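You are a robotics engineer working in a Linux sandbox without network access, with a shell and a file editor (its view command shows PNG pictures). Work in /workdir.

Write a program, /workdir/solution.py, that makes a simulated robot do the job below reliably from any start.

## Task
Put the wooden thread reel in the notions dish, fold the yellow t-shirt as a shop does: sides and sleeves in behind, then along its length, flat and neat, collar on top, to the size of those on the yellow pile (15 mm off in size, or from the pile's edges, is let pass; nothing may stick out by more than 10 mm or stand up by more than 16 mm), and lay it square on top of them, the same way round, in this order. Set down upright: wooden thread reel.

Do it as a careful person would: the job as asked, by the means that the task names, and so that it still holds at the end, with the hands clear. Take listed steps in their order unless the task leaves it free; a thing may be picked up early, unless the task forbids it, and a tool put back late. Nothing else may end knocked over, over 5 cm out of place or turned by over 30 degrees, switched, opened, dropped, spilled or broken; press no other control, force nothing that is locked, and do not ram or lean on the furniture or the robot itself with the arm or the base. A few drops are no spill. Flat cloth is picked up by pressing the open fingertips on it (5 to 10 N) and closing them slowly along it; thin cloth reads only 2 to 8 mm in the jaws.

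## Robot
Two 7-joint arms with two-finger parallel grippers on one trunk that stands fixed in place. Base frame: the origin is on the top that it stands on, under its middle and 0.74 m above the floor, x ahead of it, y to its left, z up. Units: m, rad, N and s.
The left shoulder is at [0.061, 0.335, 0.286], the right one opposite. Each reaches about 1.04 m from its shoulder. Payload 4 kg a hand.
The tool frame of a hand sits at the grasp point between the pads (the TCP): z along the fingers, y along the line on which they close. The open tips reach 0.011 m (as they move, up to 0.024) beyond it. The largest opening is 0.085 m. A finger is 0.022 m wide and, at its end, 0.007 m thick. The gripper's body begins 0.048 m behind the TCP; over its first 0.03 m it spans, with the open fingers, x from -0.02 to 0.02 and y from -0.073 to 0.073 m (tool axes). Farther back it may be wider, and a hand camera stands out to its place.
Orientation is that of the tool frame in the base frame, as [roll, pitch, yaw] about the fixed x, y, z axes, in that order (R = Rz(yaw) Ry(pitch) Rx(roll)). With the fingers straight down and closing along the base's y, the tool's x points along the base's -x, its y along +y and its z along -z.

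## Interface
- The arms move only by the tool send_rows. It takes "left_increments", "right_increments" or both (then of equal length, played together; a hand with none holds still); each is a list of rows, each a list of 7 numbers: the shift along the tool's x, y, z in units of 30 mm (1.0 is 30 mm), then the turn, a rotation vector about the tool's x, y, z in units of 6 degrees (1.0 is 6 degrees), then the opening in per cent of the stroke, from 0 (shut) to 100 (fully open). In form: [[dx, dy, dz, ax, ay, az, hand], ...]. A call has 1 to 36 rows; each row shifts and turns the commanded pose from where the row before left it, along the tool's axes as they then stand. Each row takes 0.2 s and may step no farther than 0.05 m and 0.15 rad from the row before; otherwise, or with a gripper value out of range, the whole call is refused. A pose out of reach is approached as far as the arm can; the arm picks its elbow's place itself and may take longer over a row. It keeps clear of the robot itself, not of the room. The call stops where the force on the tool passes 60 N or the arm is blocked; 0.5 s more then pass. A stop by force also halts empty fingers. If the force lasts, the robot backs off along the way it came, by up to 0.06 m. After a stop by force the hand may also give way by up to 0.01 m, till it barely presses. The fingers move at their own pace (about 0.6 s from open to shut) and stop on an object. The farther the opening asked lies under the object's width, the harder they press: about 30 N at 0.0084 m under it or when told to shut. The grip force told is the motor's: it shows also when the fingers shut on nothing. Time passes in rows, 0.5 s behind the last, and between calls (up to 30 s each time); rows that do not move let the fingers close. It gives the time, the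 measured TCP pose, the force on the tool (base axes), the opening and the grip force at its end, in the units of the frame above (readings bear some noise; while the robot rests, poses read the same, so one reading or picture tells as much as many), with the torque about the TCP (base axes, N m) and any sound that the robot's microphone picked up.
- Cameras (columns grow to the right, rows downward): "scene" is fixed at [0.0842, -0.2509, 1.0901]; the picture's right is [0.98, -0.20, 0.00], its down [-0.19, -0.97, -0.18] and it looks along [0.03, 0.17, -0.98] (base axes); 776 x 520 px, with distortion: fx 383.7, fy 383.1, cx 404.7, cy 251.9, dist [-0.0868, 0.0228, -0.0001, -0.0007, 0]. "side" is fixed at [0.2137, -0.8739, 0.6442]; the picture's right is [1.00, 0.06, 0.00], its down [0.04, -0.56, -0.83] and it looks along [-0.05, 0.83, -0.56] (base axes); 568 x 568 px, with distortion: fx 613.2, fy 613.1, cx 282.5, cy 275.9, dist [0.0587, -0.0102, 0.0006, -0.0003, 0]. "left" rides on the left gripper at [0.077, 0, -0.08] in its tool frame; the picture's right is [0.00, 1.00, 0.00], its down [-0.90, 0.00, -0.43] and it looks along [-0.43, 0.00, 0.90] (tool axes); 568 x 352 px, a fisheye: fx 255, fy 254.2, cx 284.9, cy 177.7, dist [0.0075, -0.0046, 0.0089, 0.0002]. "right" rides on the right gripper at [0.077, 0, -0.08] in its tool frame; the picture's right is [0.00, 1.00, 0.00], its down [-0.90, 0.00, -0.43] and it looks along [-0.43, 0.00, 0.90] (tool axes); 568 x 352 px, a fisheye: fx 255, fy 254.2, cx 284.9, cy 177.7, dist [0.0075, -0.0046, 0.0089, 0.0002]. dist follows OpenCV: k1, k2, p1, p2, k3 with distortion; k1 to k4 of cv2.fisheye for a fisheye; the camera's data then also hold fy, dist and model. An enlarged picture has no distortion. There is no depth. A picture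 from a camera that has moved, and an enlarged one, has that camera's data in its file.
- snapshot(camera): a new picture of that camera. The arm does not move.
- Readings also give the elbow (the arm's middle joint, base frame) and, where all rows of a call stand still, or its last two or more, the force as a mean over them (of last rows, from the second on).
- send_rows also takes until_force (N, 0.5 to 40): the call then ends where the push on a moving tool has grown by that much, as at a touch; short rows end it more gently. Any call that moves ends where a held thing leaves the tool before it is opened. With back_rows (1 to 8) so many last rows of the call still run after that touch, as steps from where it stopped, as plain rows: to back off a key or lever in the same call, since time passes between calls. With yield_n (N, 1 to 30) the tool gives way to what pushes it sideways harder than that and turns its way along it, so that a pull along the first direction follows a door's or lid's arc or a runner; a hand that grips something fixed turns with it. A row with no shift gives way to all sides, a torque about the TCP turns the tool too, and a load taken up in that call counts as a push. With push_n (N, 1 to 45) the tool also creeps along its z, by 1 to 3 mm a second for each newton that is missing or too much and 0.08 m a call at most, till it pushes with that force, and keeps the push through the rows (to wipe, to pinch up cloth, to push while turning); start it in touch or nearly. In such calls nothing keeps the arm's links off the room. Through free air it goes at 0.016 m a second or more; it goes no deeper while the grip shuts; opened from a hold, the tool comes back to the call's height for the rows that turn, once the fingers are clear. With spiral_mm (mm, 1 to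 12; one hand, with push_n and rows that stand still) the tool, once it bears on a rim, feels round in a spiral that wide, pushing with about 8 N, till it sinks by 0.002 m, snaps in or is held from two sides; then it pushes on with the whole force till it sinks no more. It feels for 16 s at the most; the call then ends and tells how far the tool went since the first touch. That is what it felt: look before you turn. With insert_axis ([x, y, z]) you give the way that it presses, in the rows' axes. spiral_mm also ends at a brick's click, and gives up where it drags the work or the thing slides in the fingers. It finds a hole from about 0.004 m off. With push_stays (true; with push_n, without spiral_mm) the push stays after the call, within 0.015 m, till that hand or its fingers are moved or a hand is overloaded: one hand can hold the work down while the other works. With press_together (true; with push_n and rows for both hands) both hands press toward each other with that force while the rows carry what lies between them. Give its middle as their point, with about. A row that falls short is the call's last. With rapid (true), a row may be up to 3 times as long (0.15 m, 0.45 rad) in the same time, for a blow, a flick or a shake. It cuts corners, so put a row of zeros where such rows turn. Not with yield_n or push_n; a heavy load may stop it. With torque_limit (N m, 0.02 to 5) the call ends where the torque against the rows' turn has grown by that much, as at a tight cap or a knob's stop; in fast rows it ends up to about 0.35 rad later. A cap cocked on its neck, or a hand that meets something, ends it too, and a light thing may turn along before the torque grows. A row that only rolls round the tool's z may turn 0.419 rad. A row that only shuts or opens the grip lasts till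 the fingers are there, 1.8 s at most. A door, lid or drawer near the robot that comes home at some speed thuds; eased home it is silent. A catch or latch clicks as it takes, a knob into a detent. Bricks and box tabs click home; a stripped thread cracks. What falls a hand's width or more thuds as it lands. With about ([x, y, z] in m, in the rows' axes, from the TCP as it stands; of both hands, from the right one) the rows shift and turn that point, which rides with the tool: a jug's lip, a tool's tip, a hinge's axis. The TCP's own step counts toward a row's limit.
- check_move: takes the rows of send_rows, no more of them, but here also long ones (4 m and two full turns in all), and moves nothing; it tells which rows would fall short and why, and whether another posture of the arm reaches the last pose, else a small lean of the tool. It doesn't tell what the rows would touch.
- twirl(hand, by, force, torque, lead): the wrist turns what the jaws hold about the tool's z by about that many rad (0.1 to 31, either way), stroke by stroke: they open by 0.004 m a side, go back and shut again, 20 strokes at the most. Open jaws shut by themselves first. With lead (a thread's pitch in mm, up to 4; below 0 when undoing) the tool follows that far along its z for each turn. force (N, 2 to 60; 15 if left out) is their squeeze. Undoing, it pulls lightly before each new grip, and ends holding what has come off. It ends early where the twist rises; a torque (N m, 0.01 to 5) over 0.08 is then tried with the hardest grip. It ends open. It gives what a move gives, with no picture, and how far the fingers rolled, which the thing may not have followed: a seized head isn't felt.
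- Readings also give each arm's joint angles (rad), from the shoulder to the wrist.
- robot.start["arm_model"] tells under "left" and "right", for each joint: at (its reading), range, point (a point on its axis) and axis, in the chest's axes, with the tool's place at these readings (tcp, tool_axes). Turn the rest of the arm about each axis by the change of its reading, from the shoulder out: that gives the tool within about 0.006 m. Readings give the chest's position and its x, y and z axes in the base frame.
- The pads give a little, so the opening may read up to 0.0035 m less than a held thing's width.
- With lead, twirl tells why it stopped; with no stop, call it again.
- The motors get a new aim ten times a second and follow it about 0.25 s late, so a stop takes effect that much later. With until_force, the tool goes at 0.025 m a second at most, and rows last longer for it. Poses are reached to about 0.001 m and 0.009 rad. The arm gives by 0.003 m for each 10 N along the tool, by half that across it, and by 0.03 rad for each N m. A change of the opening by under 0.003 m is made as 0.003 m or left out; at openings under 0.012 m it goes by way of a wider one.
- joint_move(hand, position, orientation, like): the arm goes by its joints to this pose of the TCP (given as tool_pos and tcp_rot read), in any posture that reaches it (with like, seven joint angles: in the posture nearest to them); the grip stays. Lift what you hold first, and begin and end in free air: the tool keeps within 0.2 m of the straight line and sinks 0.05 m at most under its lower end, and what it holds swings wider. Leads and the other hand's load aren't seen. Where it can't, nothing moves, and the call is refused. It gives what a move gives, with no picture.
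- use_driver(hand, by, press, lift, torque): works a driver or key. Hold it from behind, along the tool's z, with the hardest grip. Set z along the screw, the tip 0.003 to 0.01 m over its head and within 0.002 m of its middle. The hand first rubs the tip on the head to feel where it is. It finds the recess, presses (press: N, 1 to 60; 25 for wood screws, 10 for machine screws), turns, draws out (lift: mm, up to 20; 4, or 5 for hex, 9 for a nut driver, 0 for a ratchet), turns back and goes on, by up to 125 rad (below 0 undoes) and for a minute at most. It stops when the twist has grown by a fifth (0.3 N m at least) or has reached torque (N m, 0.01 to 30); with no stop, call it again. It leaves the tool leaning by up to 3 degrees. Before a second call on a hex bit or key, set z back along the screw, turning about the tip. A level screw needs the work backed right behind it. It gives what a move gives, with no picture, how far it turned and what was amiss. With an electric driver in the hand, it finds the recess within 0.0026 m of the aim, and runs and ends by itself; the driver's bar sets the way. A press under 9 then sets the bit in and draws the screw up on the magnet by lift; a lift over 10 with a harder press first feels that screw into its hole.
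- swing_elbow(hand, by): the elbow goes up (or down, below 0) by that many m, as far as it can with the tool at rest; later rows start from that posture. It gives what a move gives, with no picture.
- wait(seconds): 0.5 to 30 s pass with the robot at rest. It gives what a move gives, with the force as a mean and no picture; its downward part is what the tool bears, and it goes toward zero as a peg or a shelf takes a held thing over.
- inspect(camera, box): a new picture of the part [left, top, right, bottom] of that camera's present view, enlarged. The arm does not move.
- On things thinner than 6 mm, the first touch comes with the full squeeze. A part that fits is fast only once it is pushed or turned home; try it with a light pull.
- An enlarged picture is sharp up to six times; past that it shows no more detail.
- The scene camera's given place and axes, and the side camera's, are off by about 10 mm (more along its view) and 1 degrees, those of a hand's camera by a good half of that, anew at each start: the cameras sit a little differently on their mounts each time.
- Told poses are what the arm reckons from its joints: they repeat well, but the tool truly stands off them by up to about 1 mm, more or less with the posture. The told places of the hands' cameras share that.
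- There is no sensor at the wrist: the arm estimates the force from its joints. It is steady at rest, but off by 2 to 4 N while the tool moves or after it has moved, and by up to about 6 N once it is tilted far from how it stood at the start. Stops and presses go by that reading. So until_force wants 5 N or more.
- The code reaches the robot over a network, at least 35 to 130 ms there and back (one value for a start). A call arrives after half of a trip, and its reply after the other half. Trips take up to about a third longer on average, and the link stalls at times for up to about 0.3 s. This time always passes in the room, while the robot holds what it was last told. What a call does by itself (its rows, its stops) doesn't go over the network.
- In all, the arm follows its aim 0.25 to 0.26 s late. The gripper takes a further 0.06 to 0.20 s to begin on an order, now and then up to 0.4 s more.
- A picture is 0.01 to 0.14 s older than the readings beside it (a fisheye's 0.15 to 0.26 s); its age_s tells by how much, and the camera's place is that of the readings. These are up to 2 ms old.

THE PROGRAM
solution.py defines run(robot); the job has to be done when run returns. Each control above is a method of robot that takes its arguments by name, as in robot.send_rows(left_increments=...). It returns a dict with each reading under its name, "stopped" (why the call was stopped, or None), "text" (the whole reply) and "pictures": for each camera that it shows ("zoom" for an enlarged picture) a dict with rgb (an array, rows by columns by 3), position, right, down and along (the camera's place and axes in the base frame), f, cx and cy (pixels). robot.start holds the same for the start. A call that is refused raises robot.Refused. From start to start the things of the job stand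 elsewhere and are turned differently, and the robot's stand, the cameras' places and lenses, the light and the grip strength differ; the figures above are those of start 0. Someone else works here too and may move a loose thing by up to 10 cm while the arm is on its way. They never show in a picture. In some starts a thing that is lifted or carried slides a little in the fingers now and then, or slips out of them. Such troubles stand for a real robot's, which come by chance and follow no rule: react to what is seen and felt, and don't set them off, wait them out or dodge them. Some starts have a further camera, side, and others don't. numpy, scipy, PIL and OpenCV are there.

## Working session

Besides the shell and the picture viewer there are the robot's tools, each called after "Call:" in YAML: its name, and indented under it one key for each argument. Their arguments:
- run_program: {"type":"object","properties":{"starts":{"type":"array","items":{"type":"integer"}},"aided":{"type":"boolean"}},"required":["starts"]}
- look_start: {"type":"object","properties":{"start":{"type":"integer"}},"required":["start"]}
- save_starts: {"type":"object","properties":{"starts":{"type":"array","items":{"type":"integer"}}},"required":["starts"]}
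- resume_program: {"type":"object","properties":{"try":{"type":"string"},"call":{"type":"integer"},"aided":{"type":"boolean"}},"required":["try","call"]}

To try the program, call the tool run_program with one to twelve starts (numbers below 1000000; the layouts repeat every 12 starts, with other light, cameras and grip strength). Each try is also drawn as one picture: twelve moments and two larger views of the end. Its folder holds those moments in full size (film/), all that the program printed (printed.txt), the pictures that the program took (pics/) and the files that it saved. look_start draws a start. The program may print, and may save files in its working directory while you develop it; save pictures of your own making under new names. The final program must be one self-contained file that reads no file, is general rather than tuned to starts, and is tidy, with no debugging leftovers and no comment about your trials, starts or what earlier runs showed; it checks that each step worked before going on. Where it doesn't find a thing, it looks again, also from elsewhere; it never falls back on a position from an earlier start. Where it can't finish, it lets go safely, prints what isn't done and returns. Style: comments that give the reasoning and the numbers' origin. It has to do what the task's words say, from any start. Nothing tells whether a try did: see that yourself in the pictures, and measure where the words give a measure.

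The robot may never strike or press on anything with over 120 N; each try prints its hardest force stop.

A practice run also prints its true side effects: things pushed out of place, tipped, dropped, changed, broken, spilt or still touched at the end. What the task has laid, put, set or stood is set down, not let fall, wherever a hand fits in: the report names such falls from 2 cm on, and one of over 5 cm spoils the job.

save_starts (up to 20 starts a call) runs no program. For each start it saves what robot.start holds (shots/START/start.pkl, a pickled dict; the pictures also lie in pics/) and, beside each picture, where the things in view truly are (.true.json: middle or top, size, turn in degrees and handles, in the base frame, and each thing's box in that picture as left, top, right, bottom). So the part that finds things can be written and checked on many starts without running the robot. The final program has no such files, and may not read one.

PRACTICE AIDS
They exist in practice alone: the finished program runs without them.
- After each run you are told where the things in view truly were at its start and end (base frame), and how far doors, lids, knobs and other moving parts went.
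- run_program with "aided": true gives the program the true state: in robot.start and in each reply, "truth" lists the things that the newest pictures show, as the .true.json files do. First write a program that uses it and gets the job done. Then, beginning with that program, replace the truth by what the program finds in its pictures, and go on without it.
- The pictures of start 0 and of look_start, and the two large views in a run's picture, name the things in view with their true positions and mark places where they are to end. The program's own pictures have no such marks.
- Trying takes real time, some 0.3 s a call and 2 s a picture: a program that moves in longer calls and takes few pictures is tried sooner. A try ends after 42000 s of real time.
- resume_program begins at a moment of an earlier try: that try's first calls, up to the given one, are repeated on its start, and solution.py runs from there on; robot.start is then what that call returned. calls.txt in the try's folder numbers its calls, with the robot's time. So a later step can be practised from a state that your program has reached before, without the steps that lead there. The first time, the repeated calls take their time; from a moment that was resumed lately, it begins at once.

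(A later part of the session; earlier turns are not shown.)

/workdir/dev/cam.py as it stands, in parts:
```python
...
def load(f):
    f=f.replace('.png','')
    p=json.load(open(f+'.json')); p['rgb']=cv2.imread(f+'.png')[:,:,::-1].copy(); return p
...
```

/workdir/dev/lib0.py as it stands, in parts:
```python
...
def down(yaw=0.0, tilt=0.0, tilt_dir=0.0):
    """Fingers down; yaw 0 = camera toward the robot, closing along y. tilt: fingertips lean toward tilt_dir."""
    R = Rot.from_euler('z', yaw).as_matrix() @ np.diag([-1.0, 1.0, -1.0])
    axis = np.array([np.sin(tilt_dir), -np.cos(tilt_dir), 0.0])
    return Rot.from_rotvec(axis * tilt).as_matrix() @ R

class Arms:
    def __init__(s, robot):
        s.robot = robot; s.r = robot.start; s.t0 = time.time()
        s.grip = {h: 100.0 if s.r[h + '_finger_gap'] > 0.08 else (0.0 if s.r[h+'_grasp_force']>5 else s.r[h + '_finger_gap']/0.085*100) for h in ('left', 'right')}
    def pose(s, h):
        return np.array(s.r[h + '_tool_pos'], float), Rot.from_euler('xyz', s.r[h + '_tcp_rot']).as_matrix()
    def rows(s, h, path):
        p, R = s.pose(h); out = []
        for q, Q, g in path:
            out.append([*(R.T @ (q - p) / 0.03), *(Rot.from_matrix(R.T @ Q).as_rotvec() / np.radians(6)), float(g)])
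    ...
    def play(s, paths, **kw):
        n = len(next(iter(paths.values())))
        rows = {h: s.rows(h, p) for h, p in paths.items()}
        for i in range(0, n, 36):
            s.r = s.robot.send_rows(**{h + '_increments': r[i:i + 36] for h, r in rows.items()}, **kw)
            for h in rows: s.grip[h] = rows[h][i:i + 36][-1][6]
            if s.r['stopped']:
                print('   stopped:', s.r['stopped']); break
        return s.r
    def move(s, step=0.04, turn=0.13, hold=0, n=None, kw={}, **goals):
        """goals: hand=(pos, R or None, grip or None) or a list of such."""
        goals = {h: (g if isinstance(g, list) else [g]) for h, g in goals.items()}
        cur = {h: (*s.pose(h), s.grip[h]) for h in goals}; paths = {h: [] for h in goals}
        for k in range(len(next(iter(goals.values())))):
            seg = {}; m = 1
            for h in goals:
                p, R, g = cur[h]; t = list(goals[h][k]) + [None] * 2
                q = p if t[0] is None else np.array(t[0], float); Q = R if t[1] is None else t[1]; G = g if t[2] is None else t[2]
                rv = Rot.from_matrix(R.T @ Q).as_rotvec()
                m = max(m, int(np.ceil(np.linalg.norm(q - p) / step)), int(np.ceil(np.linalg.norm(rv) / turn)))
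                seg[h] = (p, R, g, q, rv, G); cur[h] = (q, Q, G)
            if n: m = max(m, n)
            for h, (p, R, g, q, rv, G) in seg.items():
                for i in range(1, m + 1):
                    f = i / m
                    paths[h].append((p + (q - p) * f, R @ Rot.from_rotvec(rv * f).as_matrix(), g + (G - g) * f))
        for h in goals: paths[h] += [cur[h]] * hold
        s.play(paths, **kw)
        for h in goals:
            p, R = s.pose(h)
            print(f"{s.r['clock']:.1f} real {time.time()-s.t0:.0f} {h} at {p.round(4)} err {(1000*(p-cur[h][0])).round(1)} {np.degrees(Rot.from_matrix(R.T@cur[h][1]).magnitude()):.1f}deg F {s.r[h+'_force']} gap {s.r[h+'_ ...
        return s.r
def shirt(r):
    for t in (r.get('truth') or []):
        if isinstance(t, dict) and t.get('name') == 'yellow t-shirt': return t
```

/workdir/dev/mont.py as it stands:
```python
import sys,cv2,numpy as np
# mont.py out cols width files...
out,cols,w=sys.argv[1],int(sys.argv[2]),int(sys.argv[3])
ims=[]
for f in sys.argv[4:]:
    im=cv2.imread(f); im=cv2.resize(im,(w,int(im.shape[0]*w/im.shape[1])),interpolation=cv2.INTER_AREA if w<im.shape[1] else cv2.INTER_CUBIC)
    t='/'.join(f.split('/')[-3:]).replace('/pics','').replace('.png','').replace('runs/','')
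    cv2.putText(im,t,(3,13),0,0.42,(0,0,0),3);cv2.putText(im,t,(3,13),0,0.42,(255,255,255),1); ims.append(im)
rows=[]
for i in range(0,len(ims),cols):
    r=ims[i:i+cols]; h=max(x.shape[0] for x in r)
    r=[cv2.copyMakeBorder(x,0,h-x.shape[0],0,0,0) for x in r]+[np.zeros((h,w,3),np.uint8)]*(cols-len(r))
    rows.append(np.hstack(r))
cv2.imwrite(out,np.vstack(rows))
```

View /workdir/pics/a.png

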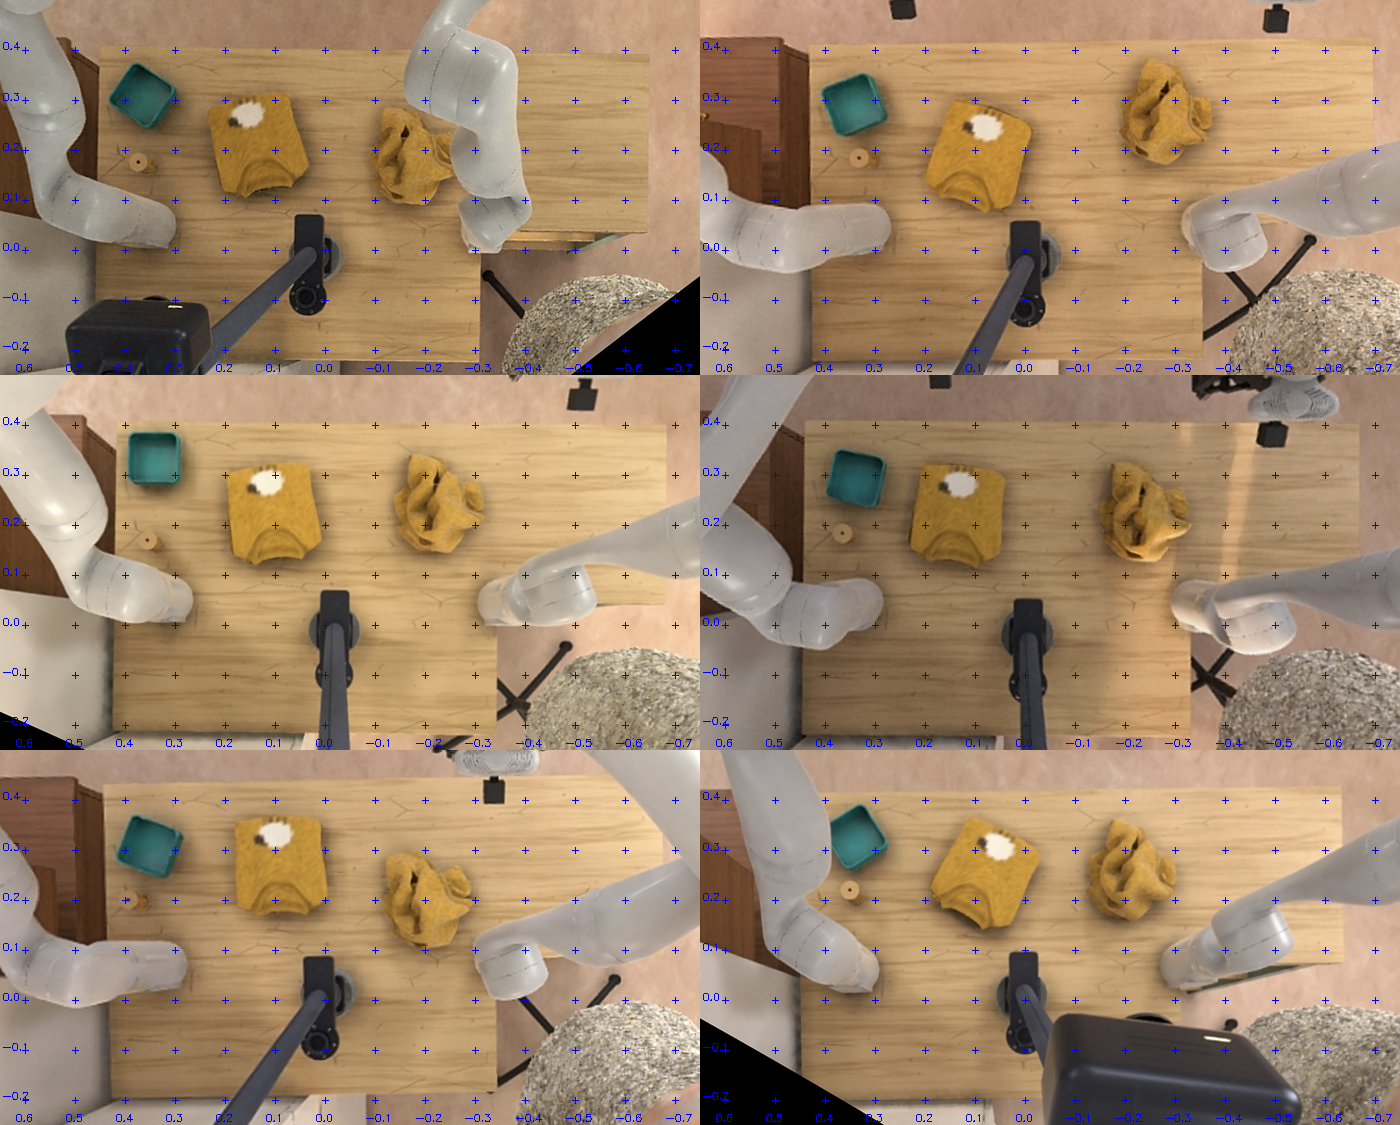

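View /workdir/pics/b.png

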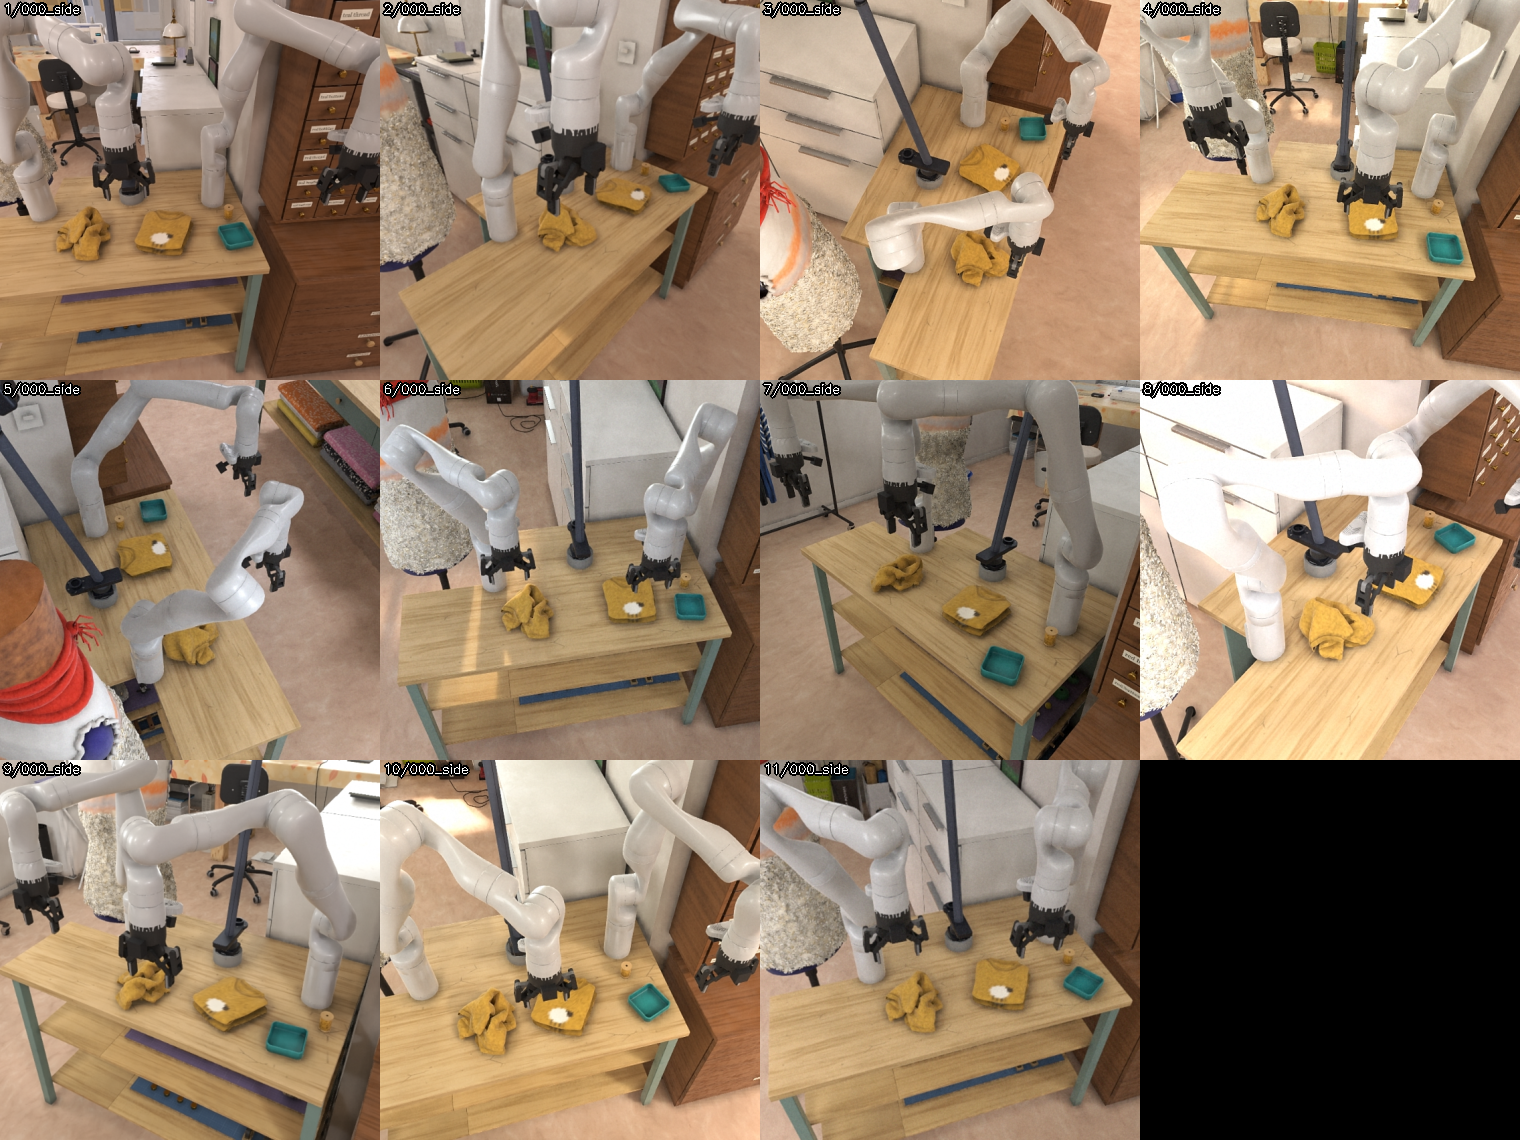

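```bash
cd /workdir; cat > dev/kin.py <<'E'
import numpy as np, pickle
from scipy.spatial.transform import Rotation as Rot
def rot(a,t):
    K=np.array([[0,-a[2],a[1]],[a[2],0,-a[0]],[-a[1],a[0],0]])
    return np.eye(3)+np.sin(t)*K+(1-np.cos(t))*K@K
class Kin:
    def __init__(s,start,h):
        m=start['arm_model'][h]; C=np.array(start['chest axes']).T; c=np.array(start['chest position'])
        s.at=np.array(m['at']); s.rng=np.array(m['range']); s.pt=np.array(m['point'])@C.T+c
        s.ax=np.array(m['axis'])@C.T; s.ax/=np.linalg.norm(s.ax,axis=1)[:,None]
        s.tcp=C@np.array(m['tcp'])+c; s.R=C@np.array(m['tool_axes']).T
    def fk(s,q):
        R=np.eye(3); t=np.zeros(3); P=[];A=[]
        for i in range(7):
            P.append(R@s.pt[i]+t); A.append(R@s.ax[i])
            Ri=rot(s.ax[i],q[i]-s.at[i]); t=t+R@(s.pt[i]-Ri@s.pt[i]); R=R@Ri
        return R@s.tcp+t,R@s.R,np.array(P),np.array(A)
    def ik(s,p,R,q,it=60,m=0.03):
        q=np.array(q,float)
        for _ in range(it):
            t,Q,P,A=s.fk(q); e=np.r_[p-t,0.3*Rot.from_matrix(R@Q.T).as_rotvec()]
            if np.linalg.norm(e)<2e-4: return q,True
            J=np.vstack([np.cross(A,t-P).T,0.3*A.T]); free=np.ones(7)
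            for k in range(3):
                Jf=J*free; dq=Jf.T@np.linalg.solve(Jf@Jf.T+1e-4*np.eye(6),e)
                bad=((q<=s.rng[:,0]+m+1e-6)&(dq<0))|((q>=s.rng[:,1]-m-1e-6)&(dq>0))
                if not bad.any(): break
                free[bad]=0
            dq*=min(1,0.4/ (np.abs(dq).max()+1e-9)); q=np.clip(q+dq,s.rng[:,0]+m,s.rng[:,1]-m)
        return q,False
E
cat > /tmp/r.py <<'E'
import sys; sys.path.insert(0,'/workdir/dev')
from kin import *; from lib0 import down
st=pickle.load(open('/workdir/shots/0/start.pkl','rb'))
for s in range(12):
    d=pickle.load(open(f'/workdir/shots/{s}/start.pkl','rb')); print(s,d['left_joint angles'],d['right_joint angles'])
for h in ('left','right'):
    K=Kin(st,h); print(h,K.fk(np.zeros(7))[0].round(3), K.fk(np.zeros(7))[2].round(3))
    K.rng[[0,2,4,6]]=[-9,9]
    sh=K.pt[1]
    for z in (0.01,0.2,0.4):
      print('z',z,' min tilt (deg, + = fingertips toward own base)')
      ys=np.arange(0.4,-0.66,-0.05); print('    ',' '.join(f'{y:5.2f}' for y in ys))
      for x in np.arange(0.45,0.09,-0.05):
        o=[]
        for y in ys:
            d=np.arctan2(sh[1]-y,sh[0]-x); r='   . '
            for tl in (0,10,-10,20,-20,30,-30,45,-45,60,-60):
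                q0=np.array([-(d+np.pi),0.5,0,1.6,0,1.0,0]) if h=='left' else np.array([(d),-0.5,0,1.6,0,1.0,0])
                q,ok=K.ik(np.array([x,y,z]),down(0,np.radians(tl),d),K.at,it=30)
                if ok: r=f'{tl:5d}';break
            o.append(r)
        print(f'{x:.2f}',' '.join(o))
E
time python3 /tmp/r.py
```

```text
0 [0.22, 0.618, -0.471, 1.197, 0.271, 1.388, 2.477] [-2.243, -0.724, -1.307, 1.759, -0.696, 1.599, -2.147]
1 [-0.311, 0.394, 0.421, 1.52, -0.166, 1.262, -2.388] [0.908, 0.436, 0.072, 1.368, -0.031, 1.337, 2.306]
2 [0.353, 0.646, -0.375, 0.998, 0.222, 1.531, 2.475] [0.675, 0.239, 1.094, 1.515, -0.213, 1.517, -2.724]
3 [0.175, 0.419, -0.508, 1.541, 0.211, 1.236, 2.426] [1.934, -0.653, 1.319, 1.728, 0.628, 1.595, 2.482]
4 [0.269, 0.414, -0.419, 1.445, 0.169, 1.319, 2.442] [1.953, -0.557, 1.155, 1.766, 0.506, 1.614, 2.306]
5 [0.3, 0.628, -0.414, 1.068, 0.241, 1.491, 2.48] [-0.897, 0.689, -1.614, 1.656, 0.688, 1.531, 2.374]
6 [0.159, 0.358, -0.515, 1.374, 0.175, 1.452, 2.475] [2.011, -0.482, 1.257, 1.696, 0.459, 1.602, 2.365]
7 [0.436, 0.408, -0.253, 1.157, 0.099, 1.587, 2.475] [0.607, 0.49, 1.222, 1.442, -0.459, 1.522, -2.546]
8 [0.291, 0.635, -0.443, 1.061, 0.258, 1.496, 2.466] [1.929, -0.572, 1.133, 1.789, 0.513, 1.614, 2.307]
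9 [0.365, 0.644, -0.361, 0.963, 0.213, 1.566, 2.484] [0.805, 0.433, 1.248, 1.642, -0.419, 1.37, -2.641]
10 [0.122, 0.246, 0.583, 1.737, -0.145, 1.201, -2.642] [0.826, 0.407, -0.014, 1.403, 0.005, 1.333, 2.302]
11 [0.597, 0.426, -0.035, 1.117, 0.014, 1.599, 2.515] [2.011, -0.485, 1.258, 1.7, 0.461, 1.599, 2.363]
left [0.06  0.329 1.33 ] [[0.06  0.33  0.158]
 [0.06  0.335 0.286]
 [0.06  0.342 0.496]
 [0.06  0.336 0.707]
 [0.06  0.329 0.915]
 [0.06  0.329 1.021]
 [0.06  0.329 1.188]]
z 0.01  min tilt (deg, + = fingertips toward own base)
      0.40  0.35  0.30  0.25  0.20  0.15  0.10  0.05  0.00 -0.05 -0.10 -0.15 -0.20 -0.25 -0.30 -0.35 -0.40 -0.45 -0.50 -0.55 -0.60 -0.65
0.45     0     0     0     0     0     0     0     0     0     0     0     0     0     0   -10   -10   -20   -30   -45   -60    .     . 
0.40     0     0     0     0     0     0     0     0     0     0     0     0     0     0     0   -10   -20   -30   -45   -45   -60    . 
0.35     0     0     0     0     0     0     0     0     0     0     0     0     0     0     0   -10   -10   -20   -30   -45   -60    . 
0.30     0    10    10     0     0     0     0     0     0     0     0     0     0     0     0     0   -10   -20   -30   -45   -60    . 
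0.25    10    20    20    10    10     0     0     0     0     0     0     0     0     0     0     0   -10   -20   -30   -45   -45    . 
0.20    20    30    20    20    20    10     0     0     0     0     0     0     0     0     0     0   -10   -20   -30   -45   -45   -60
0.15    30    45    30    30    20    10    10     0     0     0     0     0     0     0     0     0   -10   -10   -20   -30   -45   -60
0.10    45    45    45    45    30    20    10     0     0     0     0     0     0     0     0     0     0   -10   -20   -30   -45   -60
z 0.2  min tilt (deg, + = fingertips toward own base)
      0.40  0.35  0.30  0.25  0.20  0.15  0.10  0.05  0.00 -0.05 -0.10 -0.15 -0.20 -0.25 -0.30 -0.35 -0.40 -0.45 -0.50 -0.55 -0.60 -0.65
0.45     0     0     0     0     0     0     0     0     0     0     0     0     0     0   -10   -20   -30   -45   -45   -60    .     . 
0.40     0     0     0     0     0     0     0     0     0     0     0     0     0     0   -10   -20   -20   -30   -45   -60   -60    . 
0.35     0     0     0     0     0     0     0     0     0     0     0     0     0     0     0   -10   -20   -30   -45   -45   -60    . 
0.30     0     0     0     0     0     0     0     0     0     0     0     0     0     0     0   -10   -20   -30   -30   -45   -60    . 
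0.25     0     0     0     0     0     0     0     0     0     0     0     0     0     0     0   -10   -10   -20   -30   -45   -60   -60
0.20     0     0     0     0     0     0     0     0     0     0     0     0     0     0     0     0   -10   -20   -30   -45   -45   -60
0.15     0    10    10     0     0     0     0     0     0     0     0     0     0     0     0     0   -10   -20   -30   -45   -45   -60
0.10    10    20    20    10     0     0     0     0     0     0     0     0     0     0     0     0   -10   -20   -30   -45   -45   -60
z 0.4  min tilt (deg, + = fingertips toward own base)
      0.40  0.35  0.30  0.25  0.20  0.15  0.10  0.05  0.00 -0.05 -0.10 -0.15 -0.20 -0.25 -0.30 -0.35 -0.40 -0.45 -0.50 -0.55 -0.60 -0.65
0.45     0     0     0     0     0     0     0     0     0     0     0   -10   -20   -20   -30   -45   -45   -45   -60    .     .     . 
0.40     0     0     0     0     0     0     0     0     0     0     0     0   -10   -20   -20   -30   -45   -45   -60   -60    .     . 
0.35     0     0     0     0     0     0     0     0     0     0     0     0   -10   -10   -20   -30   -45   -45   -60   -60    .     . 
0.30     0     0     0     0     0     0     0     0     0     0     0     0     0   -10   -20   -30   -30   -45   -45   -60    .     . 
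0.25     0     0     0     0     0     0     0     0     0     0     0     0     0   -10   -20   -20   -30   -45   -45   -60   -60    . 
0.20     0     0     0     0     0     0     0     0     0     0     0     0     0   -10   -10   -20   -30   -45   -45   -60   -60    . 
0.15     0     0     0     0     0     0     0     0     0     0     0     0     0     0   -10   -20   -30   -45   -45   -60   -60    . 
0.10     0     0     0     0     0     0     0     0     0     0     0     0     0     0   -10   -20   -30   -30   -45   -60   -60    . 
right [ 0.06  -0.329  1.33 ] [[ 0.06  -0.33   0.158]
 [ 0.06  -0.335  0.286]
 [ 0.06  -0.342  0.496]
 [ 0.06  -0.335  0.707]
 [ 0.06  -0.329  0.915]
 [ 0.06  -0.329  1.021]
 [ 0.06  -0.329  1.188]]
z 0.01  min tilt (deg, + = fingertips toward own base)
      0.40  0.35  0.30  0.25  0.20  0.15  0.10  0.05  0.00 -0.05 -0.10 -0.15 -0.20 -0.25 -0.30 -0.35 -0.40 -0.45 -0.50 -0.55 -0.60 -0.65
0.45   -20   -10   -10     0     0     0     0     0     0     0     0     0     0     0     0     0     0     0     0     0     0     0
0.40   -20   -10     0     0     0     0     0     0     0     0     0     0     0     0     0     0     0     0     0     0     0     0
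0.35   -10   -10     0     0     0     0     0     0     0     0     0     0     0     0     0     0     0     0     0     0     0     0
0.30   -10     0     0     0     0     0     0     0     0     0     0     0     0     0    10    10     0     0     0     0     0     0
0.25   -10     0     0     0     0     0     0     0     0     0     0     0    10    10    10    10    10    10     0     0     0     0
0.20   -10     0     0     0     0     0     0     0     0     0     0    10    10    20    20    20    20    20    10     0     0     0
0.15   -10     0     0     0     0     0     0     0     0     0     0    10    20    30    30    30    30    20    10    10     0     0
0.10     0     0     0     0     0     0     0     0     0     0    10    20    30    45    45    45    45    30    20    10     0     0
z 0.2  min tilt (deg, + = fingertips toward own base)
      0.40  0.35  0.30  0.25  0.20  0.15  0.10  0.05  0.00 -0.05 -0.10 -0.15 -0.20 -0.25 -0.30 -0.35 -0.40 -0.45 -0.50 -0.55 -0.60 -0.65
0.45   -30   -20   -10     0     0     0     0     0     0     0     0     0     0     0     0     0     0     0     0     0     0     0
0.40   -20   -20   -10     0     0     0     0     0     0     0     0     0     0     0     0     0     0     0     0     0     0     0
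0.35   -20   -10     0     0     0     0     0     0     0     0     0     0     0     0     0     0     0     0     0     0     0     0
0.30   -20   -10     0     0     0     0     0     0     0     0     0     0     0     0     0     0     0     0     0     0     0     0
0.25   -10   -10     0     0     0     0     0     0     0     0     0     0     0     0     0     0     0     0     0     0     0     0
0.20   -10     0     0     0     0     0     0     0     0     0     0     0     0     0     0     0     0     0     0     0     0     0
0.15   -10     0     0     0     0     0     0     0     0     0     0     0     0     0    10    10     0     0     0     0     0     0
0.10   -10     0     0     0     0     0     0     0     0     0     0     0     0    10    20    20    10     0     0     0     0     0
z 0.4  min tilt (deg, + = fingertips toward own base)
      0.40  0.35  0.30  0.25  0.20  0.15  0.10  0.05  0.00 -0.05 -0.10 -0.15 -0.20 -0.25 -0.30 -0.35 -0.40 -0.45 -0.50 -0.55 -0.60 -0.65
0.45   -45   -45   -30   -20   -20   -10     0     0     0     0     0     0     0     0     0     0     0     0     0     0     0     0
0.40   -45   -30   -20   -20   -10     0     0     0     0     0     0     0     0     0     0     0     0     0     0     0     0     0
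0.35   -45   -30   -20   -10   -10     0     0     0     0     0     0     0     0     0     0     0     0     0     0     0     0     0
0.30   -30   -30   -20   -10     0     0     0     0     0     0     0     0     0     0     0     0     0     0     0     0     0     0
0.25   -30   -20   -20   -10     0     0     0     0     0     0     0     0     0     0     0     0     0     0     0     0     0     0
0.20   -30   -20   -10   -10     0     0     0     0     0     0     0     0     0     0     0     0     0     0     0     0     0     0
0.15   -30   -20   -10     0     0     0     0     0     0     0     0     0     0     0     0     0     0     0     0     0     0     0
0.10   -30   -20   -10     0     0     0     0     0     0     0     0     0     0     0     0     0     0     0     0     0     0     0
real	0m13.368s
user	0m13.433s
sys	0m0.084s
```

```bash
cd /workdir; cat > dev/e2.py <<'E'
def run(robot):
    A = Arms(robot)
    def snap(*cams):
        for c in cams: r = robot.snapshot(camera=c)
        print('   ', shirt(r))
    A.move(right=((0.42, -0.58, 0.25), down()))
    A.move(left=((0.25, -0.27, 0.20), down()))
    snap('left','scene')
    A.move(left=((0.235, -0.305, 0.12), down(), 60))
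    snap('left')
    A.move(left=((0.235, -0.305, 0.045), down(), 60), step=0.02)
    snap('left','side')
    A.move(left=(None, None, 0), n=5, hold=2)
    snap('left','side')
    A.move(left=((0.28, -0.2, 0.25), down()), step=0.03)
    snap('side')
    A.move(left=((0.30, -0.13, 0.42), down()), step=0.03)
    snap('side','scene')
    A.move(left=((0.30, -0.10, 0.52), down(0,0.5,-1.1)), step=0.03)
    snap('side','scene')
E
cat dev/lib0.py dev/e2.py > solution.py
```

```text
(no output)
```

Call:
run_program:
  starts: [0]
  aided: true

```text
start 0: the program ran to its end; ended at 15 s after 20 calls; force stops 0; side effects: none; picture: runs/003_start0/film.png
truly, at the start (base frame, m): wooden thread reel middle [0.191, 0.326, 0.025], turned 66.0 degrees; notions dish top [0.297, 0.296, 0.004], turned 75.0 degrees; yellow t-shirt middle [0.242, -0.264, 0.029], its own corners (two of the hem, then the upper outer ends) [[0.301, -0.241, 0.002], [0.281, -0.305, 0.002], [0.249, -0.35, 0.004], [0.218, -0.237, 0.001]], the middle of its top edge [0.234, -0.325, 0.027], 22% lying open; notions dish middle [0.297, 0.296, 0.014], turned 75.0 degrees; folded yellow t-shirt middle [0.192, 0.058, 0.03], turned 111.0 degrees; folded yellow t-shirt middle [0.196, 0.063, 0.01], turned 109.0 degrees
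truly, at the end (base frame, m): wooden thread reel middle [0.191, 0.326, 0.025], turned 66.0 degrees; notions dish top [0.297, 0.296, 0.004], turned 75.0 degrees; yellow t-shirt middle [0.242, -0.264, 0.029], its own corners (two of the hem, then the upper outer ends) [[0.301, -0.241, 0.002], [0.281, -0.305, 0.002], [0.249, -0.35, 0.004], [0.218, -0.237, 0.001]], the middle of its top edge [0.234, -0.325, 0.027], 22% lying open
, 0.2] gap 0.0511 gf 0.1 q [0.955, 0.812, -0.468, 1.051, 0.342, 1.351, 1.772]
    {'name': 'yellow t-shirt', 'centre': [0.242, -0.264, 0.029], 'corners': [[0.155, -0.287, 0.017], [0.288, -0.353, 0.003], [0.354, -0.226, 0.005], [0.207, -0.186, 0.009]], 'top_z': 0.093, 'own_corners': [[0.301, -0.241, 0.002], [0.281, -0.305, 0.002], [0.249, -0.35, 0.004], [0.218, -0.237, 0.001]], 'lies_open': 0.22, 'neck': [0.234, -0.325, 0.027]}
9.9 real 10 left at [ 0.2955 -0.2161  0.2011] err [ 0.   0.  -0.1] 0.0deg F [1.3, 0.3, 0.4] gap 0.0 gf 23.7 q [0.955, 0.812, -0.468, 1.051, 0.342, 1.349, 1.772]
    {'name': 'yellow t-shirt', 'centre': [0.242, -0.264, 0.029], 'corners': [[0.155, -0.287, 0.017], [0.288, -0.353, 0.003], [0.354, -0.226, 0.005], [0.207, -0.186, 0.009]], 'top_z': 0.093, 'own_corners': [[0.301, -0.241, 0.002], [0.281, -0.305, 0.002], [0.249, -0.35, 0.004], [0.218, -0.237, 0.001]], 'lies_open': 0.22, 'neck': [0.234, -0.325, 0.027]}
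10.8 real 12 left at [ 0.2938 -0.2133  0.2073] err [ 13.8 -13.3 -42.7] 0.1deg F [0.1, -1.4, -0.5] gap 0.0 gf 24.0 q [0.953, 0.799, -0.471, 1.054, 0.339, 1.358, 1.772]
    {'name': 'yellow t-shirt', 'centre': [0.242, -0.264, 0.029], 'corners': [[0.155, -0.287, 0.017], [0.288, -0.353, 0.003], [0.354, -0.226, 0.005], [0.207, -0.186, 0.009]], 'top_z': 0.093, 'own_corners': [[0.301, -0.241, 0.002], [0.281, -0.305, 0.002], [0.249, -0.35, 0.004], [0.218, -0.237, 0.001]], 'lies_open': 0.22, 'neck': [0.234, -0.325, 0.027]}
11.7 real 13 left at [ 0.2938 -0.2135  0.2073] err [  -6.2  -83.5 -212.7] 0.1deg F [0.0, -1.3, -0.5] gap 0.0 gf 24.4 q [0.953, 0.799, -0.471, 1.054, 0.339, 1.358, 1.772]
    {'name': 'yellow t-shirt', 'centre': [0.242, -0.264, 0.029], 'corners': [[0.155, -0.287, 0.017], [0.288, -0.353, 0.003], [0.354, -0.226, 0.005], [0.207, -0.186, 0.009]], 'top_z': 0.093, 'own_corners': [[0.301, -0.241, 0.002], [0.281, -0.305, 0.002], [0.249, -0.35, 0.004], [0.218, -0.237, 0.001]], 'lies_open': 0.22, 'neck': [0.234, -0.325, 0.027]}
14.9 real 17 left at [ 0.3    -0.0995  0.5211] err [0.  0.5 1.1] 0.1deg F [0.2, -0.5, 1.4] gap 0.0 gf 24.4 q [0.557, 0.134, -0.59, 1.173, 0.086, 1.356, 2.023]
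    {'name': 'yellow t-shirt', 'centre': [0.242, -0.264, 0.029], 'corners': [[0.155, -0.287, 0.017], [0.288, -0.353, 0.003], [0.354, -0.226, 0.005], [0.207, -0.186, 0.009]], 'top_z': 0.093, 'own_corners': [[0.301, -0.241, 0.002], [0.281, -0.305, 0.002], [0.249, -0.35, 0.004], [0.218, -0.237, 0.001]], 'lies_open': 0.22, 'neck': [0.234, -0.325, 0.027]}
```

```bash
cd /workdir; grep -v "'name'" runs/003_start0/printed.txt; python3 dev/mont.py pics/a.png 4 400 $(ls runs/003_start0/pics/*.png | grep -v 000_)
```

```text
1.9 real 1 right at [ 0.4195 -0.5805  0.2504] err [-0.5 -0.5  0.4] 0.2deg F [-3.1, 0.8, 0.0] gap 0.0851 gf 0.1 q [-2.997, -0.757, -1.669, 1.58, -0.756, 1.497, -1.78]
4.7 real 3 left at [ 0.2998 -0.2095  0.2114] err [49.8 60.5 11.4] 0.1deg F [1.3, -0.9, 0.1] gap 0.0851 gf 0.0 q [0.942, 0.794, -0.471, 1.051, 0.337, 1.367, 1.785]
6.2 real 6 left at [ 0.2991 -0.2099  0.2103] err [64.1 95.1 90.3] 0.1deg F [0.9, 0.3, 1.0] gap 0.0763 gf 0.0 q [0.942, 0.794, -0.471, 1.054, 0.337, 1.363, 1.782]
7.5 real 7 left at [ 0.2955 -0.2161  0.2012] err [ 60.5  88.9 156.2] 0.1deg F [1.1, 0.4, 0.2] gap 0.0511 gf 0.1 q [0.955, 0.812, -0.468, 1.051, 0.342, 1.351, 1.772]
9.9 real 10 left at [ 0.2955 -0.2161  0.2011] err [ 0.   0.  -0.1] 0.0deg F [1.3, 0.3, 0.4] gap 0.0 gf 23.7 q [0.955, 0.812, -0.468, 1.051, 0.342, 1.349, 1.772]
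10.8 real 12 left at [ 0.2938 -0.2133  0.2073] err [ 13.8 -13.3 -42.7] 0.1deg F [0.1, -1.4, -0.5] gap 0.0 gf 24.0 q [0.953, 0.799, -0.471, 1.054, 0.339, 1.358, 1.772]
11.7 real 13 left at [ 0.2938 -0.2135  0.2073] err [  -6.2  -83.5 -212.7] 0.1deg F [0.0, -1.3, -0.5] gap 0.0 gf 24.4 q [0.953, 0.799, -0.471, 1.054, 0.339, 1.358, 1.772]
14.9 real 17 left at [ 0.3    -0.0995  0.5211] err [0.  0.5 1.1] 0.1deg F [0.2, -0.5, 1.4] gap 0.0 gf 24.4 q [0.557, 0.134, -0.59, 1.173, 0.086, 1.356, 2.023]
```

View /workdir/pics/a.png

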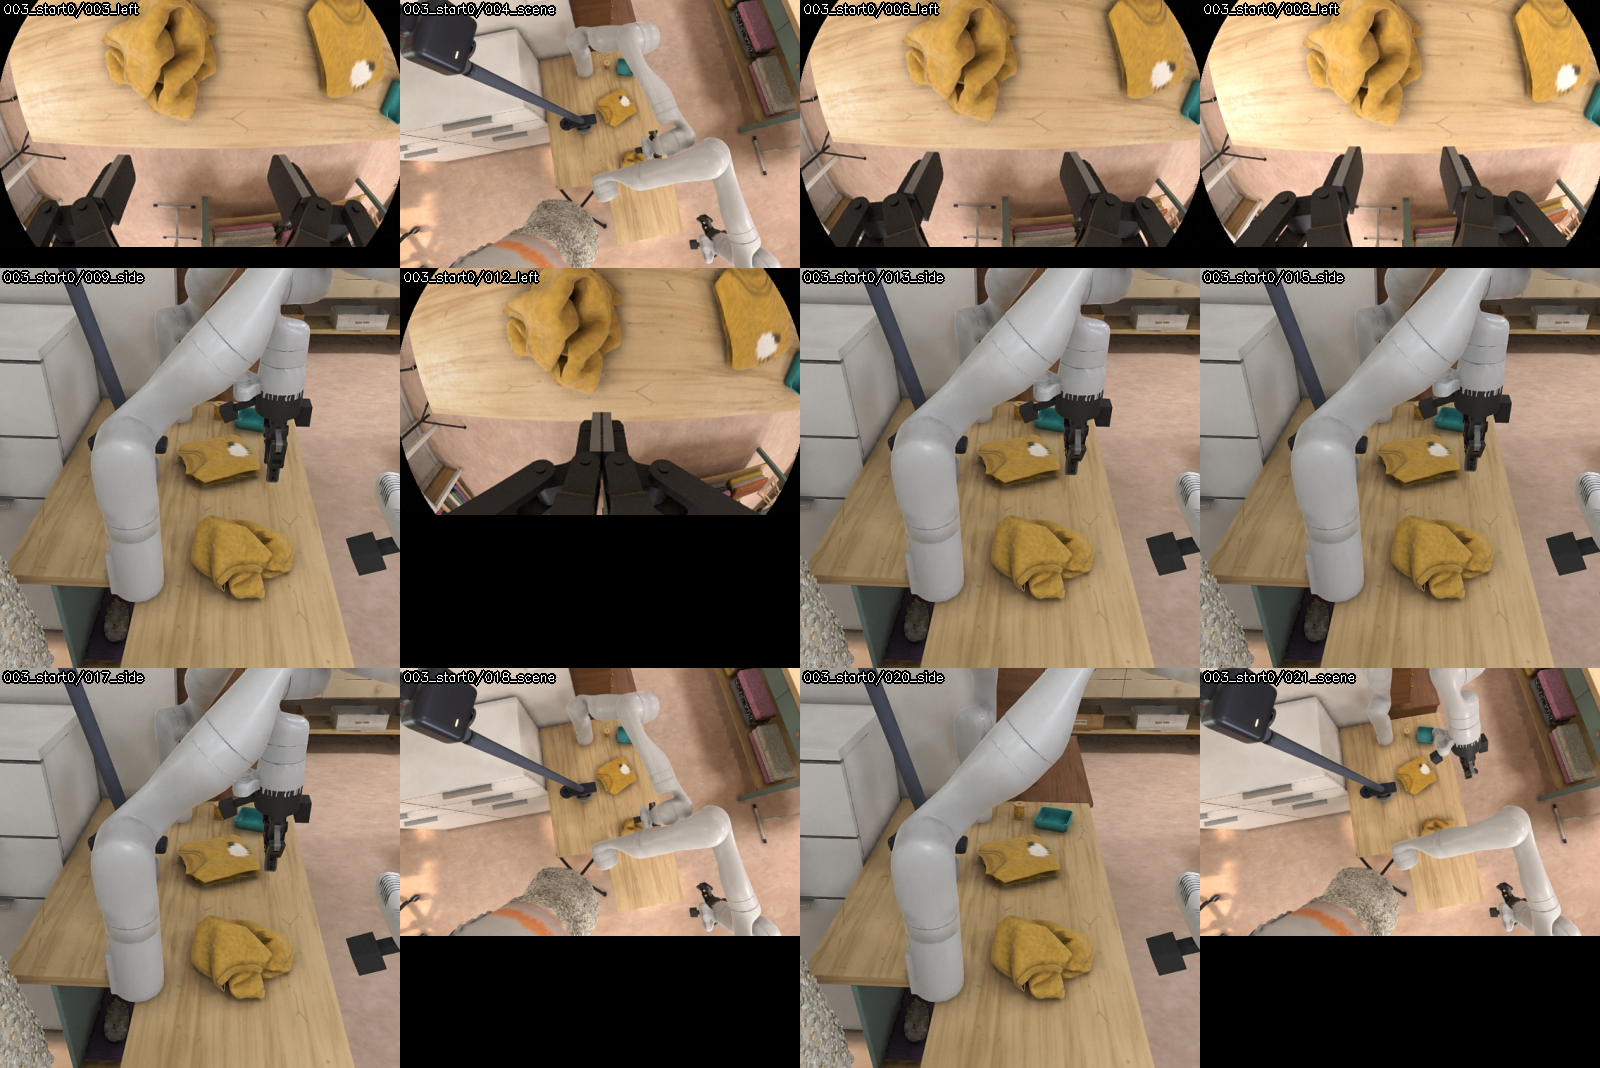

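```bash
cd /workdir; python3 - <<'E'
s=open('dev/lib0.py').read()
k=open('dev/kin.py').read().replace(', pickle','')
s=s.replace("class Arms:",k+"\nclass Arms:")
s=s.replace("s.robot = robot; s.r = robot.start; s.t0 = time.time()","s.robot = robot; s.r = robot.start; s.t0 = time.time(); s.K={h:Kin(MODEL,h) for h in ('left','right')}")
s=s.replace("""            if s.r['stopped']:
                print('   stopped:', s.r['stopped']); break
""","""            s.extra()
            if s.r['stopped']:
                print('   stopped:', s.r['stopped']); break
""")
s=s.replace("    def move(s,","""    def extra(s):
        for l in s.r['text'].split('\\n'):
            if not l.startswith(('clock','left_','right_','chest','left joints allow','right joints allow')) and l.strip(): print('   >>',l[:400])
    def posture(s,h,p,R,q3=0.0):
        K=s.K[h]; sh=K.pt[1]; az=np.arctan2(p[1]-sh[1],p[0]-sh[0]); best=None
        for q7 in (-2,0,2):
            q,ok=K.ik(np.array(p,float),R,[az*(-1 if h=='left' else 1),0.4,q3,1.6,0,1.1,q7])
            c=abs(q[2]-q3)+abs(q[4])*0.3+(0 if ok else 100)
            if best is None or c<best[0]: best=(c,q)
        return best[1]
    def jmove(s,h,p,R,q3=0.0):
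        q=s.posture(h,p,R,q3)
        try:
            s.r=s.robot.joint_move(hand=h,position=[float(v) for v in p],orientation=[float(v) for v in Rot.from_matrix(R).as_euler('xyz')],like=[float(v) for v in q])
        except s.robot.Refused as e: print('REFUSED',e); return
        s.extra(); print(f"{s.r['clock']:.1f} real {time.time()-s.t0:.0f} jmove {h}",s.r[h+'_tool_pos'],q.round(2),s.r[h+'_joint angles'])
    def snap(s,*cams):
        for c in cams: r = s.robot.snapshot(camera=c)
        t=shirt(r)
        if t: print('    T',{k:t[k] for k in t if k not in('name','corners')})
        return r['pictures'][c]
    def move(s,""")
import pickle
st=pickle.load(open('shots/0/start.pkl','rb'))
s=s.replace("class Arms:","MODEL="+repr({k:st[k] for k in ('arm_model','chest axes','chest position')})+"\nclass Arms:")
open('dev/lib0.py','w').write(s)
E
cat > dev/e2.py <<'E'
def run(robot):
    A = Arms(robot); snap=A.snap
    A.jmove('right',(0.40, -0.60, 0.25), down(np.pi-0.6))
    A.jmove('left',(0.3, -0.2, 0.2), down(np.pi/2))
    A.move(left=((0.25, -0.27, 0.20), down(np.pi/2)))
    snap('left','scene')
    A.move(left=((0.235, -0.305, 0.12), None, 60))
    snap('left')
    A.move(left=((0.235, -0.305, 0.045), None, 60), step=0.02)
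    snap('left','side')
    A.move(left=(None, None, 0), n=5, hold=2)
    snap('left','side')
    A.move(left=((0.28, -0.2, 0.25), None), step=0.03)
    snap('side')
    A.move(left=((0.30, -0.13, 0.42), None), step=0.03)
    snap('side','scene')
    A.move(left=((0.30, -0.15, 0.52), down(np.pi/2,0.6,-1.1)), step=0.03)
    snap('side','scene')
E
cat dev/lib0.py dev/e2.py > solution.py
```

```text
(no output)
```

Call:
run_program:
  starts: [0]
  aided: true

```text
start 0: the program ran to its end; ended at 37 s after 21 calls; force stops 0; side effects: sheep shirt is still touched; picture: runs/004_start0/film.png
truly, at the start (base frame, m): wooden thread reel middle [0.191, 0.326, 0.025], turned 66.0 degrees; notions dish top [0.297, 0.296, 0.004], turned 75.0 degrees; yellow t-shirt middle [0.242, -0.264, 0.029], its own corners (two of the hem, then the upper outer ends) [[0.301, -0.241, 0.002], [0.281, -0.305, 0.002], [0.249, -0.35, 0.004], [0.218, -0.237, 0.001]], the middle of its top edge [0.234, -0.325, 0.027], 22% lying open; notions dish middle [0.297, 0.296, 0.014], turned 75.0 degrees; folded yellow t-shirt middle [0.192, 0.058, 0.03], turned 111.0 degrees; folded yellow t-shirt middle [0.196, 0.063, 0.01], turned 109.0 degrees
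truly, at the end (base frame, m): wooden thread reel middle [0.191, 0.326, 0.025], turned 66.0 degrees; notions dish top [0.297, 0.296, 0.004], turned 75.0 degrees; yellow t-shirt middle [0.3, -0.155, 0.369], its own corners (two of the hem, then the upper outer ends) [[0.272, -0.152, 0.178], [0.334, -0.183, 0.211], [0.307, -0.231, 0.469], [0.29, -0.202, 0.291]], the middle of its top edge [0.302, -0.185, 0.513], 10% lying open
-0.264, 0.029], 'top_z': 0.093, 'own_corners': [[0.301, -0.241, 0.002], [0.281, -0.305, 0.002], [0.249, -0.35, 0.004], [0.218, -0.237, 0.001]], 'lies_open': 0.22, 'neck': [0.234, -0.325, 0.027]}
16.5 real 13 left at [ 0.2346 -0.3055  0.1203] err [-0.4 -0.5  0.3] 0.2deg F [0.2, 0.5, 0.6] gap 0.0508 gf 0.1 q [1.271, 1.014, -0.087, 0.815, 0.077, 1.319, 0.232]
    T {'centre': [0.242, -0.264, 0.029], 'top_z': 0.093, 'own_corners': [[0.301, -0.241, 0.002], [0.281, -0.305, 0.002], [0.249, -0.35, 0.004], [0.218, -0.237, 0.001]], 'lies_open': 0.22, 'neck': [0.234, -0.325, 0.027]}
17.9 real 22 left at [ 0.2355 -0.3051  0.0452] err [ 0.5 -0.1  0.2] 0.0deg F [0.2, -0.3, 0.4] gap 0.0508 gf 0.2 q [1.265, 1.091, -0.087, 0.895, 0.084, 1.162, 0.227]
    T {'centre': [0.242, -0.268, 0.023], 'top_z': 0.079, 'own_corners': [[0.301, -0.241, 0.002], [0.282, -0.307, 0.001], [0.249, -0.353, 0.004], [0.218, -0.237, 0.001]], 'lies_open': 0.22, 'neck': [0.234, -0.328, 0.022]}
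30.1 real 184 left at [ 0.2356 -0.3049  0.0455] err [0.1 0.2 0.3] 0.0deg F [0.6, -0.3, 0.0] gap 0.0063 gf 20.1 q [1.267, 1.089, -0.087, 0.897, 0.084, 1.161, 0.227]
    T {'centre': [0.24, -0.267, 0.022], 'top_z': 0.077, 'own_corners': [[0.301, -0.241, 0.002], [0.281, -0.306, 0.002], [0.246, -0.356, 0.002], [0.218, -0.237, 0.001]], 'lies_open': 0.22, 'neck': [0.238, -0.33, 0.026]}
32.5 real 216 left at [ 0.279  -0.1984  0.2489] err [-1.   1.6 -1.1] 0.4deg F [0.4, 0.3, -0.4] gap 0.0063 gf 20.4 q [1.129, 0.677, -0.094, 1.075, 0.059, 1.391, 0.353]
    T {'centre': [0.274, -0.191, 0.119], 'top_z': 0.254, 'own_corners': [[0.299, -0.21, 0.002], [0.269, -0.276, 0.008], [0.285, -0.259, 0.176], [0.232, -0.222, 0.024]], 'lies_open': 0.14, 'neck': [0.281, -0.224, 0.229]}
34.6 real 248 left at [ 0.3003 -0.1305  0.4206] err [ 0.3 -0.5  0.6] 0.0deg F [-0.3, -0.9, -1.7] gap 0.0063 gf 20.4 q [1.044, 0.543, -0.105, 0.761, 0.056, 1.838, 0.449]
    T {'centre': [0.291, -0.114, 0.277], 'top_z': 0.423, 'own_corners': [[0.253, -0.115, 0.095], [0.324, -0.125, 0.12], [0.306, -0.189, 0.346], [0.3, -0.14, 0.186]], 'lies_open': 0.11, 'neck': [0.301, -0.156, 0.4]}
36.4 real 272 left at [ 0.2997 -0.15    0.5199] err [-0.3  0.  -0.1] 0.2deg F [1.4, -0.9, 0.5] gap 0.0059 gf 19.9 q [1.0, 0.14, -0.138, 1.199, 0.042, 1.206, 0.438]
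    T {'centre': [0.3, -0.155, 0.369], 'top_z': 0.523, 'own_corners': [[0.271, -0.152, 0.179], [0.334, -0.184, 0.211], [0.307, -0.231, 0.469], [0.29, -0.203, 0.291]], 'lies_open': 0.1, 'neck': [0.302, -0.185, 0.514]}
```

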